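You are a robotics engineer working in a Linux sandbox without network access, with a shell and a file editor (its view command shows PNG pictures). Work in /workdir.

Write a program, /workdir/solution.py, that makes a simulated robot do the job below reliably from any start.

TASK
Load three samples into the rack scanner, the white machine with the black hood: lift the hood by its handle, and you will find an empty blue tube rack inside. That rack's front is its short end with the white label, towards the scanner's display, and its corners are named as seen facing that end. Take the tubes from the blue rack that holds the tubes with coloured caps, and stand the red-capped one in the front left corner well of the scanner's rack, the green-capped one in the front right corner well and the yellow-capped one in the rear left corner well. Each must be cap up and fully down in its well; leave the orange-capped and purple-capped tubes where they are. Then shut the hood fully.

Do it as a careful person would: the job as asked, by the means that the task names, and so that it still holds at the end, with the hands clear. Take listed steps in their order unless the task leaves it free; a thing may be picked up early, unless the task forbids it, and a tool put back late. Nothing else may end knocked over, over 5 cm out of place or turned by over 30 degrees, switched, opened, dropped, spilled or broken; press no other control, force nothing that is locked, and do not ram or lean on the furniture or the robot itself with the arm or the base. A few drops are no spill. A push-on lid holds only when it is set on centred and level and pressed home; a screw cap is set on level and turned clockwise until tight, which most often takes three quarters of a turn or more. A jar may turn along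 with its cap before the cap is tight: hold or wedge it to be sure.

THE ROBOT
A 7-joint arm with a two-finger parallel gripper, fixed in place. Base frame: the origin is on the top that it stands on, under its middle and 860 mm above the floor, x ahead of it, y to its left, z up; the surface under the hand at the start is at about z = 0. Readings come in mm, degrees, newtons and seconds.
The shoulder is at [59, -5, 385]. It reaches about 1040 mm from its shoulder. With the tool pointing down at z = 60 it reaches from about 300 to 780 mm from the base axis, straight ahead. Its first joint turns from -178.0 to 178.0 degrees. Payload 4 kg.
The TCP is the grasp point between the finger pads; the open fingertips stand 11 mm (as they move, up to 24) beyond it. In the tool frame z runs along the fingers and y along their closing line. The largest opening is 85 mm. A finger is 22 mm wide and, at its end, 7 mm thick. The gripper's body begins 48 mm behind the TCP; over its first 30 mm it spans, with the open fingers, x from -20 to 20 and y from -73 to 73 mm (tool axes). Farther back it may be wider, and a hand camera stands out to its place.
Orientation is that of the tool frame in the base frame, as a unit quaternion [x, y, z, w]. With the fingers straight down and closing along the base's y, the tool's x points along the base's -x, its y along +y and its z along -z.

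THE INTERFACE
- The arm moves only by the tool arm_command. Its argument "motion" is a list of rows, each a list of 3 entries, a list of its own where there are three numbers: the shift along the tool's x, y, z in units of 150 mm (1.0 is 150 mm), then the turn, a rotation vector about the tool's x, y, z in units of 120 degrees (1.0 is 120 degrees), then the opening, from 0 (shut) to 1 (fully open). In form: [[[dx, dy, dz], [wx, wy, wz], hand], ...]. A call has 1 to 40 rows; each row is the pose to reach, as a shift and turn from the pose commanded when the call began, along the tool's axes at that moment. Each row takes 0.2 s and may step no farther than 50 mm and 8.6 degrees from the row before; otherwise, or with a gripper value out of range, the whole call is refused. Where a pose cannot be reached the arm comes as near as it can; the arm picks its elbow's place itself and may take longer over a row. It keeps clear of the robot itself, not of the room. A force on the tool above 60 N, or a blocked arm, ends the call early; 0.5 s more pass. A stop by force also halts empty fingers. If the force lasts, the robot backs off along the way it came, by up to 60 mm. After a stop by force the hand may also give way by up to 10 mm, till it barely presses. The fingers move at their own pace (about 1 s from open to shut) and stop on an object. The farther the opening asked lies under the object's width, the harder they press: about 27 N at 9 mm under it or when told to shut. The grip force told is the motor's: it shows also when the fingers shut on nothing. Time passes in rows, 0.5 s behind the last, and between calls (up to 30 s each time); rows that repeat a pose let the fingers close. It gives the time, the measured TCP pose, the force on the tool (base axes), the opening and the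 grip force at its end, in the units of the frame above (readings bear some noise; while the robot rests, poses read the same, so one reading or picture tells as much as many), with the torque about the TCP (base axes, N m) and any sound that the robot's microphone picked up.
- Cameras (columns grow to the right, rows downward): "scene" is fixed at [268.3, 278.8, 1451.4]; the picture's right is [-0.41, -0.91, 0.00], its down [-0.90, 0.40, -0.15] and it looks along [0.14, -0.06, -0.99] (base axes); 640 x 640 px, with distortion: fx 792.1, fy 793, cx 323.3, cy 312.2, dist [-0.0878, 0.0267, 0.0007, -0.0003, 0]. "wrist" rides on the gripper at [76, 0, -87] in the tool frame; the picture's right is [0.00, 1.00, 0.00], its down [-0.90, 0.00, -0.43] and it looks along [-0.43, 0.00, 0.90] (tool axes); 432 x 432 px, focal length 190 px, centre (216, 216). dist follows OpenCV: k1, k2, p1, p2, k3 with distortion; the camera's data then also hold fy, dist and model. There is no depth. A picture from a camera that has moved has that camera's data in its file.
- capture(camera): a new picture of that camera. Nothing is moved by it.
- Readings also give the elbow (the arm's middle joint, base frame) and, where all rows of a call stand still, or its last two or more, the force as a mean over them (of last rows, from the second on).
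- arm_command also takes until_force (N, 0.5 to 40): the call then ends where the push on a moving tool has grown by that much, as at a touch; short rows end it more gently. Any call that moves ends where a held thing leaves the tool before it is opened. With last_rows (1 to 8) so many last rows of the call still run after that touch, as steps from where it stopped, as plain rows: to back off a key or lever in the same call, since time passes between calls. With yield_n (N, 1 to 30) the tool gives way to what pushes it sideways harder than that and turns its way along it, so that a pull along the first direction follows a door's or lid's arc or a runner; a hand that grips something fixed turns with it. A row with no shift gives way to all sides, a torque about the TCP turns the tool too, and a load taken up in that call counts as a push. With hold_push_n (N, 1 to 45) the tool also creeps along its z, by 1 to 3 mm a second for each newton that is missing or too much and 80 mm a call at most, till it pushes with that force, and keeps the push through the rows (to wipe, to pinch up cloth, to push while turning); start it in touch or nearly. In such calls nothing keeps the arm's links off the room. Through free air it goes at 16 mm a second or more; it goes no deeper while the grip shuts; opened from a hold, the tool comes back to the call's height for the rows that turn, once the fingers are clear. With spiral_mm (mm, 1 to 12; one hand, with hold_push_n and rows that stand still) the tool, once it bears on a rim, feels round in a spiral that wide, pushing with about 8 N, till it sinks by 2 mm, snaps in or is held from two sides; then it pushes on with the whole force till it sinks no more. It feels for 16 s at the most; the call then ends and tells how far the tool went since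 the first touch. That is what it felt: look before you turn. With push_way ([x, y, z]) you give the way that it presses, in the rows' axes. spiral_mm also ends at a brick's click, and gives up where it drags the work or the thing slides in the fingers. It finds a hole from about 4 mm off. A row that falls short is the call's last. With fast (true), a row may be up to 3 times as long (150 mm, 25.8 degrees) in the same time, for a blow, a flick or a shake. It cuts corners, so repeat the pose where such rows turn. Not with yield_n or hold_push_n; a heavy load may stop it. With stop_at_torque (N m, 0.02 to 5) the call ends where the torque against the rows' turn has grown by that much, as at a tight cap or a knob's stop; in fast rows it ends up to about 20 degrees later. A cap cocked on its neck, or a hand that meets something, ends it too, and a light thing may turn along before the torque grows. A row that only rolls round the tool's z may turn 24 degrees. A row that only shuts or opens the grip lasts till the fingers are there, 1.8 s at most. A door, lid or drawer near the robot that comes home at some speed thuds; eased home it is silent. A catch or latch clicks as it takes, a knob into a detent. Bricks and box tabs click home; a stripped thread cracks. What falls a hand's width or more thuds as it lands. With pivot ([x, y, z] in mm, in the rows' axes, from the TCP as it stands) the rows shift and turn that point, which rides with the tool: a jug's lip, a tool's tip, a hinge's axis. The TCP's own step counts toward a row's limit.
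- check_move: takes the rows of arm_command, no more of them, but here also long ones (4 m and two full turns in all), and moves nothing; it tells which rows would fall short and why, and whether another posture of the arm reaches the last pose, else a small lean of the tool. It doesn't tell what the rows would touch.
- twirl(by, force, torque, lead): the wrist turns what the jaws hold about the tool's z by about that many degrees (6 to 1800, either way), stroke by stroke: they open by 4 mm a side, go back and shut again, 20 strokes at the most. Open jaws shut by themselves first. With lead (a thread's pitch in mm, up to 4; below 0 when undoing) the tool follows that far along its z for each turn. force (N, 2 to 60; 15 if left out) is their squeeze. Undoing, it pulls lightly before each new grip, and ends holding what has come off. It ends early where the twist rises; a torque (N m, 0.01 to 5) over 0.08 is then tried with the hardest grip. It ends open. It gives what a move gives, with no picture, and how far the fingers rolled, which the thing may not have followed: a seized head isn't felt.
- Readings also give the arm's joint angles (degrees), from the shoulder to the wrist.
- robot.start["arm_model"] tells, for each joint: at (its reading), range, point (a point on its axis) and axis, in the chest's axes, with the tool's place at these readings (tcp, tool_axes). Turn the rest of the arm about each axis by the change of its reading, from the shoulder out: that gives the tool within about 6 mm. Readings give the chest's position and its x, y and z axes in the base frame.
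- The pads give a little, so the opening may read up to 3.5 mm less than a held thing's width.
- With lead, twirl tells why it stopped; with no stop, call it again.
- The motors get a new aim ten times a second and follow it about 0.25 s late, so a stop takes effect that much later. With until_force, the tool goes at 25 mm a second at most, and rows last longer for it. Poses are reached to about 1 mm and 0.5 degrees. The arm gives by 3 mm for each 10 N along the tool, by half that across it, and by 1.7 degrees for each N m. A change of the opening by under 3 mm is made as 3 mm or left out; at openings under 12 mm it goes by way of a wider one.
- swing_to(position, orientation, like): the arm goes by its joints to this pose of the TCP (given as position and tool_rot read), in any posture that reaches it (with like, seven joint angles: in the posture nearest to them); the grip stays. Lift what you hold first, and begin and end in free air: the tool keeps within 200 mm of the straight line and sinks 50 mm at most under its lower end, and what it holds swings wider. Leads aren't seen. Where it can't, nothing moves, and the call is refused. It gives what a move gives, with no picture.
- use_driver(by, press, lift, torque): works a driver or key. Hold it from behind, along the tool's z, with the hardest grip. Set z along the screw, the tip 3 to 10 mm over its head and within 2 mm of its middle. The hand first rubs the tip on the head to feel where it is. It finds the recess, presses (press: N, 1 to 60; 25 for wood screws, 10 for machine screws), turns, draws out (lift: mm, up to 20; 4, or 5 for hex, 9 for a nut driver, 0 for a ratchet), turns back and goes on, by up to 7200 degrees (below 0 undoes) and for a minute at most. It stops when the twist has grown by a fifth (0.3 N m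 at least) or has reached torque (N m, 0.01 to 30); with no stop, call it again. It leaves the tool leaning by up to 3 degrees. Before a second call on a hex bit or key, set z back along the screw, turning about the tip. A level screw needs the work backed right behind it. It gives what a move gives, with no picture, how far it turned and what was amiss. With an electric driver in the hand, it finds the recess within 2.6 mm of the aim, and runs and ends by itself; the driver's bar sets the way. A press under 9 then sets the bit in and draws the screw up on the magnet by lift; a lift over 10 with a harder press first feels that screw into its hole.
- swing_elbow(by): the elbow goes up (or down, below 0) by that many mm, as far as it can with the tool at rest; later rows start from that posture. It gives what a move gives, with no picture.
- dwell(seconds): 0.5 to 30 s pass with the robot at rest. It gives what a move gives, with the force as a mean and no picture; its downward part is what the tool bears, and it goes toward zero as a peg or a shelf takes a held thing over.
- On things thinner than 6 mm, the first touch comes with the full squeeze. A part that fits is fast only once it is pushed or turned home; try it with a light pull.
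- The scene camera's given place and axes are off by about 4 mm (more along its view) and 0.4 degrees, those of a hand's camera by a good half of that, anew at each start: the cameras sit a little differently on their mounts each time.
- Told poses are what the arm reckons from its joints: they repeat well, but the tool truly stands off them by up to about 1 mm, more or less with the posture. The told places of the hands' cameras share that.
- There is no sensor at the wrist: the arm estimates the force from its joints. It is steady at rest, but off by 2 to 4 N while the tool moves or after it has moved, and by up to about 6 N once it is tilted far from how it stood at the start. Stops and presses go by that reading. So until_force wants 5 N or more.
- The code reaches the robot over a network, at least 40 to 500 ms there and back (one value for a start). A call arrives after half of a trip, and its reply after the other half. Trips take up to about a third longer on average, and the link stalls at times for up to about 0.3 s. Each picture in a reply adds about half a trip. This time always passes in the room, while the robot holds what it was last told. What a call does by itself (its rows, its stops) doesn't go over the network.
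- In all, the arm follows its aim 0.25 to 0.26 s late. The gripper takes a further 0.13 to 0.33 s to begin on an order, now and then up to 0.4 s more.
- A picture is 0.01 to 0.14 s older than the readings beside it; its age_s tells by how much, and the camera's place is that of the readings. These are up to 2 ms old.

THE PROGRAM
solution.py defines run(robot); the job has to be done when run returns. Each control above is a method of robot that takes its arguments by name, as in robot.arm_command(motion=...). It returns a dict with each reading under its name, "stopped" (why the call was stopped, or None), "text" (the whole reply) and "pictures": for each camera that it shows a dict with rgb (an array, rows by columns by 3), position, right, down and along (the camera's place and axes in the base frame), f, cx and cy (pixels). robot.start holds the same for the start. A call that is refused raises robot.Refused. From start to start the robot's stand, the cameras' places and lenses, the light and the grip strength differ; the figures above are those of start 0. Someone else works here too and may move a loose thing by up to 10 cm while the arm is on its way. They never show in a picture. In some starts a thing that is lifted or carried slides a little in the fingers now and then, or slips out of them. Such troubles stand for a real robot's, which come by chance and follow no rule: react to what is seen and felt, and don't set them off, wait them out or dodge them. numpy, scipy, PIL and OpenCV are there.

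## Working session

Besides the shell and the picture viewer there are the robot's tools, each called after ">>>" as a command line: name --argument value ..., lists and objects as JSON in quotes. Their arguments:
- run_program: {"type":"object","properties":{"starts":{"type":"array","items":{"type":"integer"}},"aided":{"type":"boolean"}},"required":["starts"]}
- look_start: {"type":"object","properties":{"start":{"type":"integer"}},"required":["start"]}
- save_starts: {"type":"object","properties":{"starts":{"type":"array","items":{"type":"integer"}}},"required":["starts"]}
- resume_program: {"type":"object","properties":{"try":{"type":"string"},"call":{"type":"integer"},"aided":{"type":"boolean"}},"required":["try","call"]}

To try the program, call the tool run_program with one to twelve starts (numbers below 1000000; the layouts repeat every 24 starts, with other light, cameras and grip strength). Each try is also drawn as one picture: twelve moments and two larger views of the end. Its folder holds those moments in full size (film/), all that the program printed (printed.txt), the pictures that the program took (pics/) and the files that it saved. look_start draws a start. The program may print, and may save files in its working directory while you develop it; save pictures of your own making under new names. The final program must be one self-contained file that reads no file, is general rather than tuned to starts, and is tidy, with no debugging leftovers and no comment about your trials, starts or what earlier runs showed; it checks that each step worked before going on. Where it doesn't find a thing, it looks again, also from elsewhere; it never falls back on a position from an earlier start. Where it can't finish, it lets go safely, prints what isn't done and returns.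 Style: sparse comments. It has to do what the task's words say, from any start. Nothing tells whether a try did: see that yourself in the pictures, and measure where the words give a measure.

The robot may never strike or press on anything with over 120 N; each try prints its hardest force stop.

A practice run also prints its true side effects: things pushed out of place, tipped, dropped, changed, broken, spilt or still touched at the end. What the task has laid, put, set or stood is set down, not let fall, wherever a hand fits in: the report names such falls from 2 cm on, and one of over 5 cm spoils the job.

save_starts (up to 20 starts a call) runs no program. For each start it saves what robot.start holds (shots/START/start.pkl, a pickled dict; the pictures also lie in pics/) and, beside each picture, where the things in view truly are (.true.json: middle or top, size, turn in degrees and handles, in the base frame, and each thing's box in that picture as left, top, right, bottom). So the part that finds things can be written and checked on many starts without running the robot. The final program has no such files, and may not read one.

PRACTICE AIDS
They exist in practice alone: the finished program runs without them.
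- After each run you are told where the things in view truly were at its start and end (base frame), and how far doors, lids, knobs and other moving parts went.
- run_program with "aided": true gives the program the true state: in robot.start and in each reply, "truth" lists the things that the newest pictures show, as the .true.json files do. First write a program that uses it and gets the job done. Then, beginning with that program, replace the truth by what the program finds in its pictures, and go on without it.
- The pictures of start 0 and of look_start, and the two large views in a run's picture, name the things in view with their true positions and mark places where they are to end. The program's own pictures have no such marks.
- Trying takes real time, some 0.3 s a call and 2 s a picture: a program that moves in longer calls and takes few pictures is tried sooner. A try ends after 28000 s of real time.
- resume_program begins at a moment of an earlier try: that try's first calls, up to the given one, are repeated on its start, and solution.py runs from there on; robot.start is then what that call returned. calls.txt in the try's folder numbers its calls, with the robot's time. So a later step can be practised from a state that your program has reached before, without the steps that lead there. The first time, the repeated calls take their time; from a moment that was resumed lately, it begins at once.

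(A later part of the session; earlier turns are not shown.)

>>> run_program --starts '[0,1,7,8]' --aided true

```text
start 0: the program ran to its end; ended at 546 s after 321 calls; force stops 0; side effects: vial red was dropped, not set down; picture: runs/014_start0/film.png
truly, at the start (base frame, mm): scanner hood middle [581.0, 338.0, 113.0], turned to -0.0 degrees (shut 0.0, open 100.0); stock rack middle [799.0, -69.0, 494.0], turned -135.0 degrees; stored tube middle [742.0, -57.0, 233.0], turned 90.0 degrees; stored tube middle [749.0, -51.0, 233.0], turned -45.0 degrees; stored tube middle [755.0, -45.0, 233.0], turned -180.0 degrees; stored tube middle [761.0, -38.0, 233.0], turned 45.0 degrees; stored tube middle [768.0, -32.0, 233.0], turned -90.0 degrees; stored tube middle [774.0, -25.0, 233.0], turned 135.0 degrees; stock rack middle [713.0, -156.0, 494.0], turned -135.0 degrees; stored tube middle [780.0, -19.0, 233.0], turned 0.0 degrees; sample rack middle [713.0, -156.0, 366.0], turned -135.0 degrees; stored tube middle [787.0, -13.0, 233.0], turned -135.0 degrees; stock rack middle [799.0, -71.0, 553.0], turned -135.0 degrees; stock rack middle [713.0, -156.0, 553.0], turned -135.0 degrees; stock rack middle [886.0, 16.0, 494.0], turned -135.0 degrees; sample rack middle [885.0, 15.0, 366.0], turned -135.0 degrees
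truly, at the end (base frame, mm): scanner hood middle [676.0, 243.0, 162.0], turned to 99.0 degrees (shut 0.0, open 100.0); red capped tube middle [512.0, 294.0, 4.0], turned 42.0 degrees; empty rack well a1 top [567.0, 397.0, 76.0], turned -135.0 degrees; empty rack well a12 top [637.0, 327.0, 76.0], turned -135.0 degrees; green capped tube middle [325.0, 368.0, 4.0], turned -35.0 degrees; empty rack well h1 top [522.0, 352.0, 76.0], turned -135.0 degrees; tube cap middle [337.0, 385.0, 4.0], turned -35.0 degrees; empty tube rack middle [580.0, 340.0, 87.0], turned -135.0 degrees; tube reader middle [417.0, 205.0, 31.0], turned -135.0 degrees; rack scanner middle [580.0, 340.0, 43.0], turned -135.0 degrees
truly, parts that move: scanner hood turns from 0 (shut) to 100 (open) degrees: -0 at the start, -0 to 99 on the way, 99 at the end; scan key slides from 0 (shut) to 2 (open) mm: -0 at the start, -0 to -0 on the way, -0 at the end; clear key slides from 0 (shut) to 2 (open) mm: -0 at the start, -0 to -0 on the way, -0 at the end
red tube: dropped on purpose
red tube: the hand met something on its way down
red tube: the hand has no clear way there
red tube: the hand has no clear way there
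red tube: the hand has no clear way there
red tube: the hand met something on its way down
green tube: dropped on purpose
green tube: out of reach, approached as far as the arm can
Stopped: out of reach, approached as far as the arm can
Not done: the red-capped tube is not in its well.
Not done: the green-capped tube is not in its well.
Not done: the yellow-capped tube is not in its well.
Not done: the hood is not shut.

start 1: the program ran to its end; ended at 848 s after 533 calls; force stops 0; side effects: none; picture: runs/014_start1/film.png
truly, at the start (base frame, mm): scanner hood middle [750.0, -122.0, 113.0], turned to -0.0 degrees (shut 0.0, open 100.0); yellow capped tube middle [315.0, -251.0, 21.0], turned 180.0 degrees; green capped tube middle [288.0, -251.0, 21.0], turned 180.0 degrees; tube reader middle [540.0, -100.0, 31.0], turned 180.0 degrees
truly, at the end (base frame, mm): scanner hood middle [750.0, -122.0, 113.0], turned to -0.0 degrees (shut 0.0, open 100.0); red capped tube middle [603.0, -52.0, 4.0], turned -180.0 degrees; green capped tube middle [640.0, -136.0, 4.0], turned 54.0 degrees; rack scanner middle [750.0, -120.0, 43.0], turned 180.0 degrees; tube reader middle [540.0, -100.0, 31.0], turned 180.0 degrees; rack scanner cord middle [730.0, -334.0, 9.0]; tube reader cord middle [549.0, -296.0, 7.0]; rack scanner plug middle [730.0, -428.0, 72.0], turned 180.0 degrees
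truly, parts that move: scanner hood turns from 0 (shut) to 100 (open) degrees: -0 at the start, -0 to 100 on the way, -0 at the end; scan key slides from 0 (shut) to 2 (open) mm: -0 at the start, -0 to -0 on the way, -0 at the end; clear key slides from 0 (shut) to 2 (open) mm: -0 at the start, -0 to -0 on the way, -0 at the end
red tube: dropped on purpose
red tube: it slipped out of the fingers
green tube: dropped on purpose
green tube: its cap was no longer there
green tube: the fingers did not get hold of it
green tube: the fingers did not get hold of it
green tube: its cap was no longer there
green tube: its cap was no longer there
green tube: its cap was no longer there
green tube: its cap was no longer there
green tube: its cap was no longer there
green tube: its cap was no longer there
green tube: the fingers did not get hold of it
green tube: the fingers did not get hold of it
yellow tube: dropped on purpose
Not done: the red-capped tube is not in its well.
Not done: the green-capped tube is not in its well.
Not done: the yellow-capped tube is not in its well.

start 7: the program ran to its end; ended at 406 s after 247 calls; force stops 0; side effects: none; picture: runs/014_start7/film.png
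truly, at the start (base frame, mm): scanner hood middle [121.0, 750.0, 113.0], turned to -0.0 degrees (shut 0.0, open 100.0); stored tube middle [516.0, 284.0, 376.0], turned -90.0 degrees; stored tube middle [516.0, 275.0, 376.0], turned 45.0 degrees; stored tube middle [516.0, 266.0, 376.0], turned 180.0 degrees; stored tube middle [516.0, 257.0, 376.0], turned -45.0 degrees; stored tube middle [516.0, 248.0, 376.0], turned 90.0 degrees; stored tube middle [516.0, 239.0, 376.0], turned -135.0 degrees; stored tube middle [516.0, 230.0, 376.0], turned 0.0 degrees; stored tube middle [525.0, 221.0, 376.0], turned 180.0 degrees; stock rack middle [565.0, 374.0, 494.0], turned -90.0 degrees; sample rack middle [565.0, 253.0, 366.0], turned -90.0 degrees; stock rack middle [566.0, 374.0, 553.0], turned -90.0 degrees; stored tube middle [515.0, 462.0, 376.0], turned 135.0 degrees; stored tube middle [515.0, 471.0, 376.0], turned 0.0 degrees; stored tube middle [515.0, 480.0, 376.0], turned -135.0 degrees; stored tube middle [515.0, 489.0, 376.0], turned 90.0 degrees
truly, at the end (base frame, mm): scanner hood middle [121.0, 750.0, 113.0], turned to -0.0 degrees (shut 0.0, open 100.0); rack scanner middle [120.0, 750.0, 43.0], turned -90.0 degrees; tube reader middle [100.0, 540.0, 31.0], turned -90.0 degrees; rack scanner cord middle [334.0, 730.0, 9.0]; tube reader cord middle [296.0, 549.0, 7.0]; rack scanner plug middle [428.0, 730.0, 72.0], turned -90.0 degrees; window sponge middle [300.0, 440.0, 16.0]; tube reader plug middle [428.0, 540.0, 72.0], turned -90.0 degrees
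truly, parts that move: scanner hood turns from 0 (shut) to 100 (open) degrees: -0 at the start, -0 to 100 on the way, -0 at the end; scan key slides from 0 (shut) to 2 (open) mm: -0 at the start, -0 to -0 on the way, -0 at the end; clear key slides from 0 (shut) to 2 (open) mm: -0 at the start, -0 to -0 on the way, -0 at the end
red tube: dropped on purpose
green tube: dropped on purpose
yellow tube: dropped on purpose
Not done: the yellow-capped tube is not in its well.

start 8: the program ran to its end; ended at 569 s after 323 calls; force stops 0; side effects: none; picture: runs/014_start8/film.png
truly, at the start (base frame, mm): scanner hood middle [616.0, 374.0, 113.0], turned to -0.0 degrees (shut 0.0, open 100.0); red capped tube middle [426.0, 1.0, 21.0], turned -135.0 degrees; yellow capped tube middle [400.0, -25.0, 21.0], turned -135.0 degrees; green capped tube middle [381.0, -44.0, 21.0], turned -135.0 degrees; sample rack middle [748.0, -121.0, 366.0], turned -135.0 degrees; stored tube middle [778.0, -22.0, 233.0], turned 90.0 degrees; stored tube middle [784.0, -16.0, 233.0], turned -45.0 degrees; stored tube middle [790.0, -9.0, 233.0], turned -180.0 degrees; stored tube middle [797.0, -3.0, 233.0], turned 45.0 degrees; stored tube middle [803.0, 4.0, 233.0], turned -90.0 degrees; stored tube middle [816.0, 16.0, 233.0], turned 0.0 degrees; stored tube middle [822.0, 23.0, 233.0], turned -135.0 degrees; stored tube middle [650.0, -150.0, 233.0], turned -135.0 degrees; stored tube middle [644.0, -156.0, 233.0], turned 0.0 degrees; stored tube middle [637.0, -162.0, 233.0], turned 135.0 degrees; stored tube middle [631.0, -169.0, 233.0], turned -90.0 degrees
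truly, at the end (base frame, mm): scanner hood middle [711.0, 279.0, 163.0], turned to 98.7 degrees (shut 0.0, open 100.0); red capped tube middle [528.0, 239.0, 4.0], turned 164.0 degrees; empty rack well a1 top [602.0, 433.0, 76.0], turned -135.0 degrees; yellow capped tube middle [314.0, 376.0, 4.0], turned 144.0 degrees; empty rack well a12 top [671.0, 363.0, 76.0], turned -135.0 degrees; empty rack well h1 top [557.0, 388.0, 76.0], turned -135.0 degrees; tube cap middle [557.0, 388.0, 116.0], turned -177.0 degrees; tube cap middle [326.0, 394.0, 4.0], turned 144.0 degrees; clear key middle [400.0, 257.0, 21.0], slid to -0.0 (shut 0.0, open 2.0); tube reader middle [453.0, 241.0, 31.0], turned -135.0 degrees; empty tube rack middle [614.0, 375.0, 87.0], turned -135.0 degrees; rack scanner middle [615.0, 375.0, 43.0], turned -135.0 degrees
truly, parts that move: scanner hood turns from 0 (shut) to 100 (open) degrees: -0 at the start, -0 to 98.7 on the way, 98.7 at the end; scan key slides from 0 (shut) to 2 (open) mm: -0 at the start, -0 to -0 on the way, -0 at the end; clear key slides from 0 (shut) to 2 (open) mm: -0 at the start, -0 to -0 on the way, -0 at the end
red tube: dropped on purpose
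green tube: dropped on purpose
yellow tube: dropped on purpose
yellow tube: it slipped out of the fingers
yellow tube: the fingers did not get hold of it
yellow tube: the hand met something on its way down
yellow tube: out of reach, approached as far as the arm can
Stopped: out of reach, approached as far as the arm can
Not done: the red-capped tube is not in its well.
Not done: the yellow-capped tube is not in its well.
Not done: the hood is not shut.
```

```bash
cd /workdir/dev; wc -l p*.py; cat p0_head.py p1_vision.py p2_tubes.py
```

```text
   78 p0_head.py
  239 p1_vision.py
   95 p2_tubes.py
  186 p3_arm.py
  503 p4_job.py
 1101 total
"""Opens the rack scanner, stands three colour-capped tubes in its rack and shuts it."""
import contextlib
import itertools

import cv2
import numpy as np
from scipy.ndimage import gaussian_filter1d, map_coordinates
from scipy.optimize import least_squares
from scipy.spatial.transform import Rotation as Rot

UP = np.array([0.0, 0.0, 1.0])
FLAT = np.array([1.0, 1.0, 0.0])

# Sizes in mm. A pose is (x, y, z, yaw in degrees); a rack's lies under its middle.
PITCH, RACK_TOP, WELL_DEPTH, TUBE, CAP_TOP = 9.0, 25.0, 23.0, 42.0, 44.0
WELLS = np.array([[(i - 3.5) * PITCH, (j - 5.5) * PITCH, 0] for i in range(8) for j in range(12)])

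# The scanner's pose lies under its hinge: x to the left as one faces it, y to its front.
DECK_TOP, HOOD_TOP, HOOD_OPEN = 72.0, 131.0, 100.0
HINGE = np.array([0.0, 0.0, 80.0])
HANDLE = np.array([0.0, 194.0, 110.0])
NEST = np.array([0.0, 90.0, 74.0])
ORDER = {"red": (31.5, 49.5, 0), "green": (-31.5, 49.5, 0), "yellow": (31.5, -49.5, 0)}
HUES = {"red": 348, "orange": 16, "yellow": 50, "green": 160, None: 221, "purple": 254}

SHOULDER = np.array([59.0, -5.0, 385.0])
TIP, WRIST = 23.8, 310.0  # from the TCP on to the shut fingertips and back to the wrist
LEAN, STEEP_LEAN = 15.0, 48.0  # of the hand to a tube that it took standing, or lying
CRUISE = 165.0  # TCP height at which a held tube passes over things on the bench


class Failed(Exception):
    pass


class Slipped(Failed):
    pass


def unit(v):
    return np.asarray(v, float) / np.linalg.norm(v)


def turn(axis, degrees):
    return Rot.from_rotvec(unit(axis) * np.radians(degrees)).as_matrix()


def heading(degrees):
    return np.array([np.cos(np.radians(degrees)), np.sin(np.radians(degrees)), 0.0])


def bearing(v):
    return np.degrees(np.arctan2(v[1], v[0]))


def apart(a, b):
    return np.linalg.norm(np.asarray(a)[..., :2] - np.asarray(b)[..., :2], axis=-1)


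def wrapped(degrees, period=360):
    return (degrees + period / 2) % period - period / 2


def axes(pose):
    return np.column_stack([heading(pose[3]), heading(pose[3] + 90), UP])


def placed(pose, local):
    return np.asarray(local, float) @ axes(pose).T + pose[:3]


def within(pose, points):
    return (np.asarray(points, float) - pose[:3]) @ axes(pose)


def lattice(*ranges):
    return np.array(list(itertools.product(*ranges)), float)


# ---------------------------------------------------------------- seeing

def blurred(image, sigma):
    return cv2.GaussianBlur(image, (0, 0), sigma)


class View:
    """A picture; `mount` corrects the told camera by a shift and a turn in its own axes."""

    def __init__(self, pic, mount=None):
        self.pic, self.on_hand = pic, mount is not None
        self.mount = np.zeros(6) if mount is None else mount
        self.rgb = np.asarray(pic["rgb"], np.float32)
        self.grey, self.blue = self.rgb.mean(2), self.rgb[..., 2].copy()
        self.focal = np.array([pic["f"], pic.get("fy", pic["f"])])
        self.centre = np.array([pic["cx"], pic["cy"]]) - 0.5

    def camera(self, mount=None):
        mount = self.mount if mount is None else mount
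        told = np.column_stack([self.pic[k] for k in ("right", "down", "along")])
        return self.pic["position"] + told @ mount[:3], told @ Rot.from_rotvec(np.radians(mount[3:])).as_matrix()

    def pixels(self, points):
        eye, rot = self.camera()
        d = (points - eye) @ rot
        depth = np.maximum(d[..., 2], 1e-3)
        x, y = np.clip(d[..., 0] / depth, -1.3, 1.3), np.clip(d[..., 1] / depth, -1.3, 1.3)
        if "dist" in self.pic:
            k1, k2, p1, p2, k3 = self.pic["dist"]
            r = x * x + y * y
            g = 1 + r * (k1 + r * (k2 + r * k3))
            x, y = x * g + 2 * p1 * x * y + p2 * (r + 2 * x * x), y * g + 2 * p2 * x * y + p1 * (r + 2 * y * y)
        return np.stack([x, y], -1) * self.focal + self.centre

    def shows(self, points):
        u, v = np.moveaxis(self.pixels(points), -1, 0)
        rows, cols = self.grey.shape
        inside = (u > 1) & (v > 1) & (u < cols - 2) & (v < rows - 2)
        if self.on_hand:
            inside &= v < self.centre[1] + 10 + 0.5 * np.maximum(abs(u - self.centre[0]) - 100, 0)
        return inside

    def sample(self, image, points):
        u, v = np.moveaxis(self.pixels(points), -1, 0)
        if image.ndim == 3:
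            return np.stack([map_coordinates(image[..., c], [v, u], order=1) for c in range(3)], -1)
        return map_coordinates(image, [v, u], order=1)

    def sight_line(self, pixel, heights):
        eye, rot = self.camera()
        ray = rot @ np.r_[(pixel - self.centre) / self.focal, 1]
        return eye + np.multiply.outer((heights - eye[2]) / min(ray[2], -0.1), ray)

    def plan(self, image, middle, half, step):
        """The picture laid out on the level plane round `middle`, and that plane's points."""
        ticks = np.arange(-half, half + step, step)
        x, y = np.meshgrid(ticks, ticks)
        points = np.stack([x, y, 0 * x], -1) + middle
        return self.sample(image, points), points


def matches(view, model, middle, half, yaws, avoid):
    """The poses at which the model's top face fits the picture best."""
    image, points = view.plan(model.tone(view), middle + model.top * UP, half + model.radius, model.step)
    n = int(model.radius / model.step)
    x, y = np.meshgrid(*[np.arange(-n, n + 1) * model.step] * 2)
    image = blurred(image, 0.5)
    best, best_yaw = np.full(image.shape, -1.0), np.zeros(image.shape)
    for yaw in yaws:
        c, s, _ = heading(yaw)
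        face, mask = (a.astype(np.float32) for a in model.face(c * x + s * y, c * y - s * x))
        face = (face - face[mask > 0].mean()) * mask
        mean, square = (cv2.filter2D(a, -1, mask / mask.sum()) for a in (image, image * image))
        spread = np.sqrt((np.maximum(square - mean * mean, 0) + 0.2) * mask.sum())
        score = cv2.filter2D(image, -1, face / np.linalg.norm(face)) / spread
        best_yaw[score > best] = yaw
        best = np.maximum(best, score)
    best[~view.shows(points) | (abs(points - middle)[..., :2].max(-1) > half)] = -1
    for other in avoid:
        best[apart(points, other) < model.radius] = -1
    poses = []
    while len(poses) < model.tries and best.max() > 0.3:
        at = np.unravel_index(best.argmax(), best.shape)
        poses.append(np.array([*points[at][:2], middle[2], best_yaw[at]]))
        best[apart(points, points[at]) < model.spacing] = -1
    return poses


def trace(view, model, pose, reach):
    """Looks across each of the model's lines for it; gives the marks found and their rays."""
    points, normals, kinds, weights = model.marks(within(pose, view.camera()[0]))
    across = np.arange(-reach - 3, reach + 3.01, 0.25)
    along = np.linspace(-2.5, 2.5, 6)[:, None] * np.cross(UP, normals)[:, None, None]
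    patch = placed(pose, points[:, None, None] + across[:, None, None] * normals[:, None, None] + along)
    shown = view.shows(patch).all((1, 2))
    profile = view.sample(model.lines(view), patch).mean(2)
    ridge = -gaussian_filter1d(profile, 4 * model.blur, order=2, mode="nearest") * (4 * model.blur) ** 2
    edge = -gaussian_filter1d(profile, 3, order=1, mode="nearest") * 3
    answer = np.where(kinds[:, None] == 0, ridge, edge * kinds[:, None])[:, 12:-12]
    top = answer.argmax(1)
    at = np.clip(top, 1, answer.shape[1] - 2)
    a, b, c = (answer[np.arange(len(at)), at + k] for k in (-1, 0, 1))
    offset = across[12 + at] + 0.125 * (c - a) / np.maximum(2 * b - a - c, 1e-6)
    good = shown & (top == at) & (b > 1 + 0.02 * profile.mean(1))
    eye, rot = view.camera()
    rays = (placed(pose, points + offset[:, None] * normals) - eye) @ rot
    return points[good], normals[good], weights[good], rays[good], len(points)


def misfit(view, traced, pose, mount=None):
    points, normals, _, rays, _ = traced
    eye, rot = view.camera(mount)
    eye, rays = within(pose, eye), rays @ rot.T @ axes(pose)
    hits = eye + rays * ((points[:, 2] - eye[2]) / rays[:, 2])[:, None]
    return ((hits - points) * normals).sum(1)


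def fit(views, model, pose, z_slack, mount_trust=None):
    """Refines a pose; with `mount_trust` also the camera mount that the views share.

    Gives the pose and, for each view, the share of the model's lines that lie where they should.
    """
    first, mount = pose.copy(), views[0].mount
    first_mount = mount.copy()
    for reach in model.reaches:
        traced = [trace(v, model, pose, reach) for v in views]

        def errors(x):
            tried = None if mount_trust is None else x[4:]
            e = np.concatenate([misfit(v, t, x[:4], tried) * t[2] for v, t in zip(views, traced)]) / model.scatter
            priors = [(x[:4] - first) / [50, 50, z_slack, 50]]
            if mount_trust is not None:
                priors.append((x[4:] - first_mount) / mount_trust)
            return np.concatenate([0.5 * np.sign(e) * np.sqrt(np.log1p(e * e)), *priors])

        x = least_squares(errors, pose if mount_trust is None else np.r_[pose, mount], ftol=1e-6).x
        pose = x[:4]
        if mount_trust is not None:
            mount[:] = x[4:]
    return pose, [np.sum(abs(misfit(v, t, pose)) < 2.5 * model.scatter) / t[4] for v, t in zip(views, traced)]


def locate(view, model, middle, half, yaws=None, avoid=()):
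    """The model's pose within `half` of `middle`, or None."""
    found, best = None, model.enough
    for rough in matches(view, model, middle, half, model.yaws if yaws is None else yaws, avoid):
        pose, (share,) = fit([view], model, rough, 4)
        if share > best and model.confirmed(view, pose):
            found, best = pose, share
            if share > 0.85:
                break
    return found


class Rack:
    top, radius, step, spacing, tries, yaws = RACK_TOP, 74, 2.0, 6, 6, np.arange(0, 180, 3)
    blur, scatter, reaches, enough = 0.9, 0.2, (3.5, 2, 1.5), 0.5

    @staticmethod
    def tone(view):
        return np.sqrt(view.blue)

    @staticmethod
    def lines(view):
        return view.blue

    @staticmethod
    def face(x, y):
        walls = np.maximum(*(np.exp(-wrapped(a, PITCH) ** 2 / 3) for a in (x, y)))
        rim = np.clip(np.maximum(abs(x) - 36, abs(y) - 54) / 2 + 0.7, 0, 1)
        return np.maximum(0.7 * walls, rim), (abs(x) < 39.5) & (abs(y) < 60)

    @staticmethod
    def marks(eye):
        long_walls = lattice(np.arange(-3, 4), np.arange(-5.5, 6), [0]) * PITCH
        cross_walls = lattice(np.arange(-3.5, 4), np.arange(-5, 6), [0]) * PITCH
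        normals = np.array([[1.0, 0, 0]] * len(long_walls) + [[0, 1.0, 0]] * len(cross_walls))
        return np.vstack([long_walls, cross_walls]) + RACK_TOP * UP, normals, np.zeros(len(normals)), np.ones(len(normals))

    @staticmethod
    def confirmed(view, pose):
        """On all four sides the last row of wells is dark and the rim beyond it bright."""
        for k, sign in itertools.product((0, 1), (-1, 1)):
            row = WELLS[sign * WELLS[:, k] == WELLS[:, k].max()] + RACK_TOP * UP
            wells, rim = (np.median(view.sample(view.blue, placed(pose, row + np.eye(3)[k] * sign * d))) for d in (0, 6))
            if rim < 1.15 * wells:
                return False
        return True


class Scanner:
    """The shut scanner: a dark hood with one line of white lettering on a white deck."""
    top, radius, step, spacing, tries, yaws = HOOD_TOP, 165, 3.5, 12, 24, np.arange(0, 360, 4)
    blur, scatter, reaches, enough = 2.5, 0.6, (9, 5, 3), 0.45
    hood, deck, lettering = (59.8, 8.0, 169.3), (75.0, -20.0, 200.0), 130.0

    @staticmethod
    def tone(view):
        return np.sqrt(view.grey)

    @staticmethod
    def lines(view):
        return 16 * np.sqrt(view.grey)

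    @classmethod
    def face(cls, x, y):
        side, rear, front = cls.hood
        words = np.exp(-(y - cls.lettering) ** 2 / 16) * np.clip((46 - abs(x)) / 4, 0, 1)
        return words, (abs(x) < side - 4) & (y > rear + 5) & (y < front - 8)

    @classmethod
    def marks(cls, eye):
        def outline(side, rear, front, z, kind):
            rows = [(s * side, y, z, s, 0, 0, kind) for s in (-1, 1) for y in np.arange(rear + 14, front - 13, 8)]
            return rows + [(x, y, z, 0, s, 0, kind) for s, y in ((-1, rear), (1, front))
                           for x in np.linspace(14 - side, side - 14, 14)]

        side, rear, front = cls.hood
        deck = np.array(outline(*cls.deck, DECK_TOP - 1, 1))
        hidden = np.zeros(len(deck), bool)
        for z in (DECK_TOP + 20, HOOD_TOP - 20, HOOD_TOP):
            p = deck[:, :3] + (eye - deck[:, :3]) * (z - DECK_TOP) / (eye[2] - DECK_TOP)
            hidden |= (abs(p[:, 0]) < side + 3) & (p[:, 1] > rear - 3) & (p[:, 1] < front + 3)
        hood = np.array(outline(*cls.hood, HOOD_TOP - 2, -1))
        facing = ((eye - hood[:, :3]) * hood[:, 3:6]).sum(1) > 5
        words = [(x, cls.lettering, HOOD_TOP, 0, 1, 0, 0) for x in np.linspace(-40, 40, 14)]
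        rows = np.vstack([deck[~hidden], hood[~facing], words])
        return rows[:, :3], rows[:, 3:6], rows[:, 6], np.ones(len(rows))

    @classmethod
    def confirmed(cls, view, pose):
        points, normals, kinds, _ = cls.marks(within(pose, view.camera()[0]))
        deck = placed(pose, (points - 3 * normals)[kinds == 1])
        words = placed(pose, points[kinds == 0])
        dark = np.median(view.sample(view.grey, placed(pose, lattice((-40, 0, 40), (40, 75, 110), [HOOD_TOP]))))
        deck = deck[view.shows(deck)]
        return len(deck) > 5 and all(np.median(view.sample(view.grey, p)) > 1.5 * dark + 10 for p in (deck, words))



def cap_colour(view, top):
    rgb = view.sample(view.rgb, top + lattice((-1.9, 0, 1.9), (-1.9, 0, 1.9), [0])).mean(0)
    hue, saturation, value = cv2.cvtColor(np.float32([[rgb]]), cv2.COLOR_RGB2HSV)[0, 0]
    name = min(HUES, key=lambda n: abs(wrapped(hue - HUES[n])))
    return name if saturation > 0.28 and value > 8 else None


def tint(view, colour):
    """A picture that is bright on such a cap and near zero on all that is blue, grey or white."""
    r, g, b = np.moveaxis(view.rgb, -1, 0)
    if colour == "green":
        return np.maximum(g - np.maximum(0.68 * r + 0.32 * b, r), 0)
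    return np.maximum(r - np.maximum(g, 0.7 * b) if colour == "red" else np.minimum(r, g) - b, 0)


def caps_in(view, rack):
    """The tops of the caps in a rack, by colour."""
    tops = placed(rack, WELLS + CAP_TOP * UP)
    tops = tops[view.shows(tops)]
    r, g, b = view.sample(blurred(view.rgb, 1.5), tops).T
    vivid = abs(g - 0.68 * r - 0.32 * b) + np.maximum(r - b, 0)
    caps = {cap_colour(view, top): top for top in tops[np.argsort(vivid)]}
    caps.pop(None, None)
    return caps


def cap_is_at(view, colour, top):
    weights, points = view.plan(tint(view, colour), top - UP, 8, 0.5)
    points = points[weights > 0.4 * weights.max()]
    note("cap check", colour, cap_colour(view, top), len(points) and points.mean(0) - top)  #D
    return cap_colour(view, top) == colour and len(points) > 0 and apart(points.mean(0), top) < 3.2


def foot_offset(view, foot, way):
    """How far along `way` the held tube's foot is seen from where it should be, over a blue rack."""
    steps = np.arange(-4, 14, 0.1)
    strip = foot + steps[:, None, None] * way + np.linspace(-1, 1, 3)[:, None] * np.cross(UP, way)
    fall = -10 * gaussian_filter1d(view.sample(view.rgb, strip)[..., 0].mean(1), 6, order=1, mode="nearest")
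    note("foot edge", steps[fall.argmax()], fall.max())  #D
    return steps[fall.argmax()] - 2.6 if fall.max() > 6 else 0.0


def body_evidence(view, cap, ways):
    """For each way from the cap, how much a thin warm-toned strip lies where the sample would be."""
    line = cap + np.arange(23, 38, 2.0)[:, None, None] * ways
    aside = np.cross(ways, line - view.camera()[0])
    aside /= np.linalg.norm(aside, axis=-1, keepdims=True) + 1e-9
    warmth = blurred(view.rgb[..., 0] - view.blue, 1.5)
    left, middle, right = (view.sample(warmth, line + d * aside) for d in (-7, 0, 7))
    strip = np.clip(np.minimum(middle - np.maximum(left, right), 2 * (middle + 12)), 0, None) * view.shows(line)
    return np.sqrt(strip).mean(0) ** 2


def stray_tube(views, colour, others, floor_under):
    """A tube anywhere in the views: its cap's middle and the way to its foot, or None."""
    spots = [blurred(t, 1.8) - blurred(t, 6) for t in (tint(v, colour) for v in views)]
    ways = np.array([unit(heading(a) + rise * UP) for a in range(0, 360, 3) for rise in (0, -0.3, 0.3, -0.7, 0.7)])
    nearby = lattice(*[np.arange(-2, 2.1, 0.5)] * 3) * [1, 1, 2]

    def answers(points):
        return np.sort([v.sample(s, points) * v.shows(points) for v, s in zip(views, spots)], 0)[-3:]

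    caps, found, best = list(others), None, 0
    for view, spot in zip(views, spots):
        peaks = np.argwhere((spot == cv2.dilate(spot, np.ones((11, 11)))) & (spot > 4))
        for peak in sorted(peaks, key=lambda p: -spot[tuple(p)])[:12]:
            line = view.sight_line(peak[::-1], np.arange(0, 145, 0.5))
            close = line[answers(line)[:-1].sum(0).argmax()] + nearby
            cap = close[answers(close).sum(0).argmax()]
            strength = answers(cap[None])[-2, 0]
            if strength < 4 or any(np.linalg.norm(cap - c) < 6 for c in caps):
                continue
            caps.append(cap)
            body = np.sort([body_evidence(v, cap, ways) for v in views], 0)[-3:-1].mean(0) * (1 - 0.2 * abs(ways[:, 2]))
            upright = cap[2] - floor_under(cap) > 12 and sum(cap_colour(v, cap) == colour for v in views) > 1
            note("  candidate", DEV.local(cap), strength, body.max(), ways[body.argmax()], upright)  #D
            if body.max() > 10:
                score, tube = np.sqrt(strength * body.max()), (cap - 3.5 * UP, ways[body.argmax()])
            else:
                score, tube = strength * (upright and strength > 12), (cap, -UP)
            if score > best:
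                found, best = tube, score
    return found


def bare_bench(view, seeds):
    """A mask of the smooth stretch of the picture on which most of the seeds lie."""
    slope = np.hypot(*np.gradient(blurred(np.sqrt(view.rgb + 10), 1.3), axis=(0, 1))).max(2)
    _, labels = cv2.connectedComponents(cv2.erode(np.uint8(slope < 0.2), np.ones((3, 3))), connectivity=4)
    u, v = view.pixels(seeds[view.shows(seeds)]).astype(int).T
    bench = labels == 1 + np.bincount(labels[v, u], minlength=2)[1:].argmax()
    thin = int(16 * view.focal[0] / view.camera()[0][2]) | 1
    return np.float32(cv2.morphologyEx(cv2.dilate(np.uint8(bench), np.ones((5, 5))), cv2.MORPH_CLOSE, np.ones((thin, thin))))
```

```bash
cd /workdir/dev; cat p3_arm.py
```

```text
# ---------------------------------------------------------------- moving

def leaning(way, tilt):
    """Tool axes: the camera on the side `way`, the fingers pointing down and `tilt` degrees towards it."""
    cos, sin, _ = heading(tilt)
    x, z = cos * way + sin * UP, sin * way - cos * UP
    return np.column_stack([x, np.cross(z, x), z])


def outward(point, roll=0):
    return heading(bearing(point[:3] - SHOULDER) + roll)


def roll_of(position, rotation):
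    return wrapped(bearing(rotation[:, 1]) + 90 - bearing(position - SHOULDER))


def long_roll(start, end):
    """Made by rows, such a roll would swing the elbow out sideways."""
    return abs(roll_of(*end) - roll_of(*start)) > 35


def raised(position, height):
    return np.r_[position[:2], max(position[2], height)]


def fingertips(opening):
    return TIP - max(opening - 13, 0) ** 2 / 420


def hand_shape(opening):
    """Points that fill the hand and its camera, in the tool's axes."""
    z = np.r_[np.arange(fingertips(opening), -80, -6), np.arange(-80, -300, -20)]
    half_x = np.interp(-z, (0, 14, 22, 48, 72, 80, 160), (11, 13, 18, 20, 20, 38, 46))
    spread = np.minimum(opening / 2 + np.array([7, 9, 15, 33, 52, 60]), 73)
    half_y = np.interp(-z, (-20, -5, 14, 22, 48, 75, 105), np.r_[spread, 45])
    square = lattice(np.linspace(-1, 1, 4), np.linspace(-1, 1, 8), [1])
    body = square * np.column_stack([half_x, half_y, z])[:, None]
    return np.vstack([*body, lattice((55, 80, 105), (-25, 0, 25), (-125, -100, -75))])


class Joints:
    def __init__(self, start):
        model, chest, origin = start["arm_model"], np.array(start["chest axes"]), start["chest position"]
        self.at, self.range = np.array(model["at"]), np.array(model["range"])
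        self.points, self.axes = model["point"] @ chest + origin, model["axis"] @ chest
        self.tcp, self.tool = model["tcp"] @ chest + origin, (model["tool_axes"] @ chest).T

    def forward(self, angles):
        rot, shift, points, ways = np.eye(3), np.zeros(3), [], []
        turns = Rot.from_rotvec(self.axes * np.radians(angles - self.at)[:, None]).as_matrix()
        for point, axis, own in zip(self.points, self.axes, turns):
            points.append(rot @ point + shift)
            ways.append(rot @ axis)
            rot, shift = rot @ own, shift + rot @ (point - own @ point)
        return rot @ self.tcp + shift, rot @ self.tool, np.array(points), np.array(ways)

    def solve(self, position, rotation):
        """The joint angles with the elbow straight up and the wrist not flipped, or None."""
        angles = np.array([bearing(position - WRIST * rotation[:, 2] - SHOULDER), 40, 0, 80, 0, 60, roll_of(position, rotation)])
        free = [0, 1, 3, 4, 5, 6]
        for _ in range(30):
            tcp, tool, points, ways = self.forward(angles)
            error = np.r_[(position - tcp) / 300, Rot.from_matrix(rotation @ tool.T).as_rotvec()]
            if np.linalg.norm(error) < 1e-3:
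                if abs(wrapped(angles[4])) > 90:
                    angles[4:] = angles[4] + 180, -angles[5], angles[6] + 180
                return wrapped(angles) if self.slack(wrapped(angles)).min() > 2 else None
            jacobian = np.vstack([np.cross(ways, tcp - points).T / 300, ways.T])[:, free]
            step = np.degrees(np.linalg.solve(jacobian.T @ jacobian + 1e-3 * np.eye(6), jacobian.T @ error))
            angles[free] += step * min(1, 20 / abs(step).max())
            angles[3] = max(angles[3], 1)
        return None

    def slack(self, angles):
        return np.minimum(angles - self.range[:, 0], self.range[:, 1] - angles)

    def strain(self, position, rotation):
        """A cost that grows as the joints near their limits and as the wrist straightens."""
        angles = self.solve(position, rotation)
        return np.inf if angles is None else (np.maximum(25 - np.r_[self.slack(angles), abs(angles[5])], 0) ** 2).sum() / 10


class Arm:
    """Moves to poses in the base frame and keeps track of the commanded one, which rows start from."""

    def __init__(self, robot):
        self.robot, self.joints = robot, Joints(robot.start)
        self.mount, self.holding = np.zeros(6), False
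        self.read(robot.start)
        self.aim, self.opening = (self.position, self.rotation), np.clip(self.gap, 0, 85)

    def read(self, reply):
        self.position = np.array(reply["position"], float)
        self.rotation = Rot.from_quat(reply["tool_rot"]).as_matrix()
        self.gap = reply["finger_gap"]

    def look(self):
        return View(self.robot.capture(camera="wrist")["pictures"]["wrist"], self.mount)

    def line(self, start, end, step):
        """Poses straight from one to the other."""
        by = Rot.from_matrix(start[1].T @ end[1]).as_rotvec()
        count = int(max(np.linalg.norm(end[0] - start[0]) / step, np.degrees(np.linalg.norm(by)) / 8)) + 1
        return [(start[0] + s * (end[0] - start[0]), start[1] @ Rot.from_rotvec(s * by).as_matrix())
                for s in np.linspace(0, 1, count + 1)[1:]]

    def arc(self, start, end):
        """Poses on the way that the joints take from one to the other."""
        first, last = self.joints.solve(*start), self.joints.solve(*end)
        if first is None or last is None:
            return self.line(start, end, 25)
        steps = np.linspace(first, last, int(abs(last - first).sum() / 8) + 2)[1:-1]
        stops = [start] + [self.joints.forward(angles)[:2] for angles in steps] + [end]
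        return [pose for a, b in zip(stops, stops[1:]) for pose in self.line(a, b, 35)]

    def way_through(self, stops):
        return [pose for a, b in zip([self.aim] + stops, stops)
                for pose in (self.arc(a, b) if long_roll(a, b) else self.line(a, b, 25))]

    def settle(self, reply, aim):
        """Takes in a move's reply; tells whether it ended at a touch."""
        self.read(reply)
        stopped = reply["stopped"] or next((key for key in reply if key.startswith("out of reach")), "")
        touched = "as much as was asked" in stopped
        if touched:
            way = unit(aim[0] - self.aim[0])
            self.aim = aim[0] + way * (way @ (self.position - aim[0])), aim[1]
        else:
            self.aim = (self.position, self.rotation) if stopped else aim
        if self.holding and (self.gap < 3 or "left the tool" in stopped):
            self.holding = False
            raise Slipped("it slipped out of the fingers")
        if stopped and not touched:
            raise Failed(stopped)
        return touched

    def follow(self, poses, **limits):
        for first in range(0, len(poses), 40):
            (p0, r0), part = self.aim, poses[first:first + 40]
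            rows = [[((p - p0) @ r0 / 150).tolist(), (Rot.from_matrix(r0.T @ r).as_rotvec(degrees=True) / 120).tolist(),
                     float(self.opening / 85)] for p, r in part]
            if self.settle(self.robot.arm_command(motion=rows, **limits), part[-1]):
                return True
        return False

    def go(self, position, rotation=None, step=35):
        end = position, self.aim[1] if rotation is None else rotation
        self.follow(self.line(self.aim, end, step) + [end] * 2)

    def through(self, stops, step=35):
        for stop in stops:
            if long_roll(self.aim, stop):
                self.swing(*stop)
            else:
                self.go(*stop, step)

    def rise(self, by, step=35):
        self.go(self.aim[0] + by * UP, step=step)

    def feel(self, position, step=3, force=6):
        """Goes straight to the position unless it touches something first, and tells whether it did."""
        end = position, self.aim[1]
        return self.follow(self.line(self.aim, end, step) + [end], until_force=force)

    def swing(self, position, rotation):
        """Goes by the joints into the plain elbow-up posture, which also fixes the commanded pose anew."""
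        like = self.joints.solve(position, rotation)
        if like is not None:
            with contextlib.suppress(self.robot.Refused):
                reply = self.robot.swing_to(position=position.tolist(), like=like.tolist(),
                                            orientation=Rot.from_matrix(rotation).as_quat().tolist())
                self.settle(reply, (position, rotation))
                return
        self.follow(self.arc(self.aim, (position, rotation)))

    def open(self, opening):
        self.opening, self.holding = opening, False
        self.follow([self.aim])

    def grip(self, widest=11):
        self.open(0)
        self.holding = 5 < self.gap < widest
        return self.holding
```

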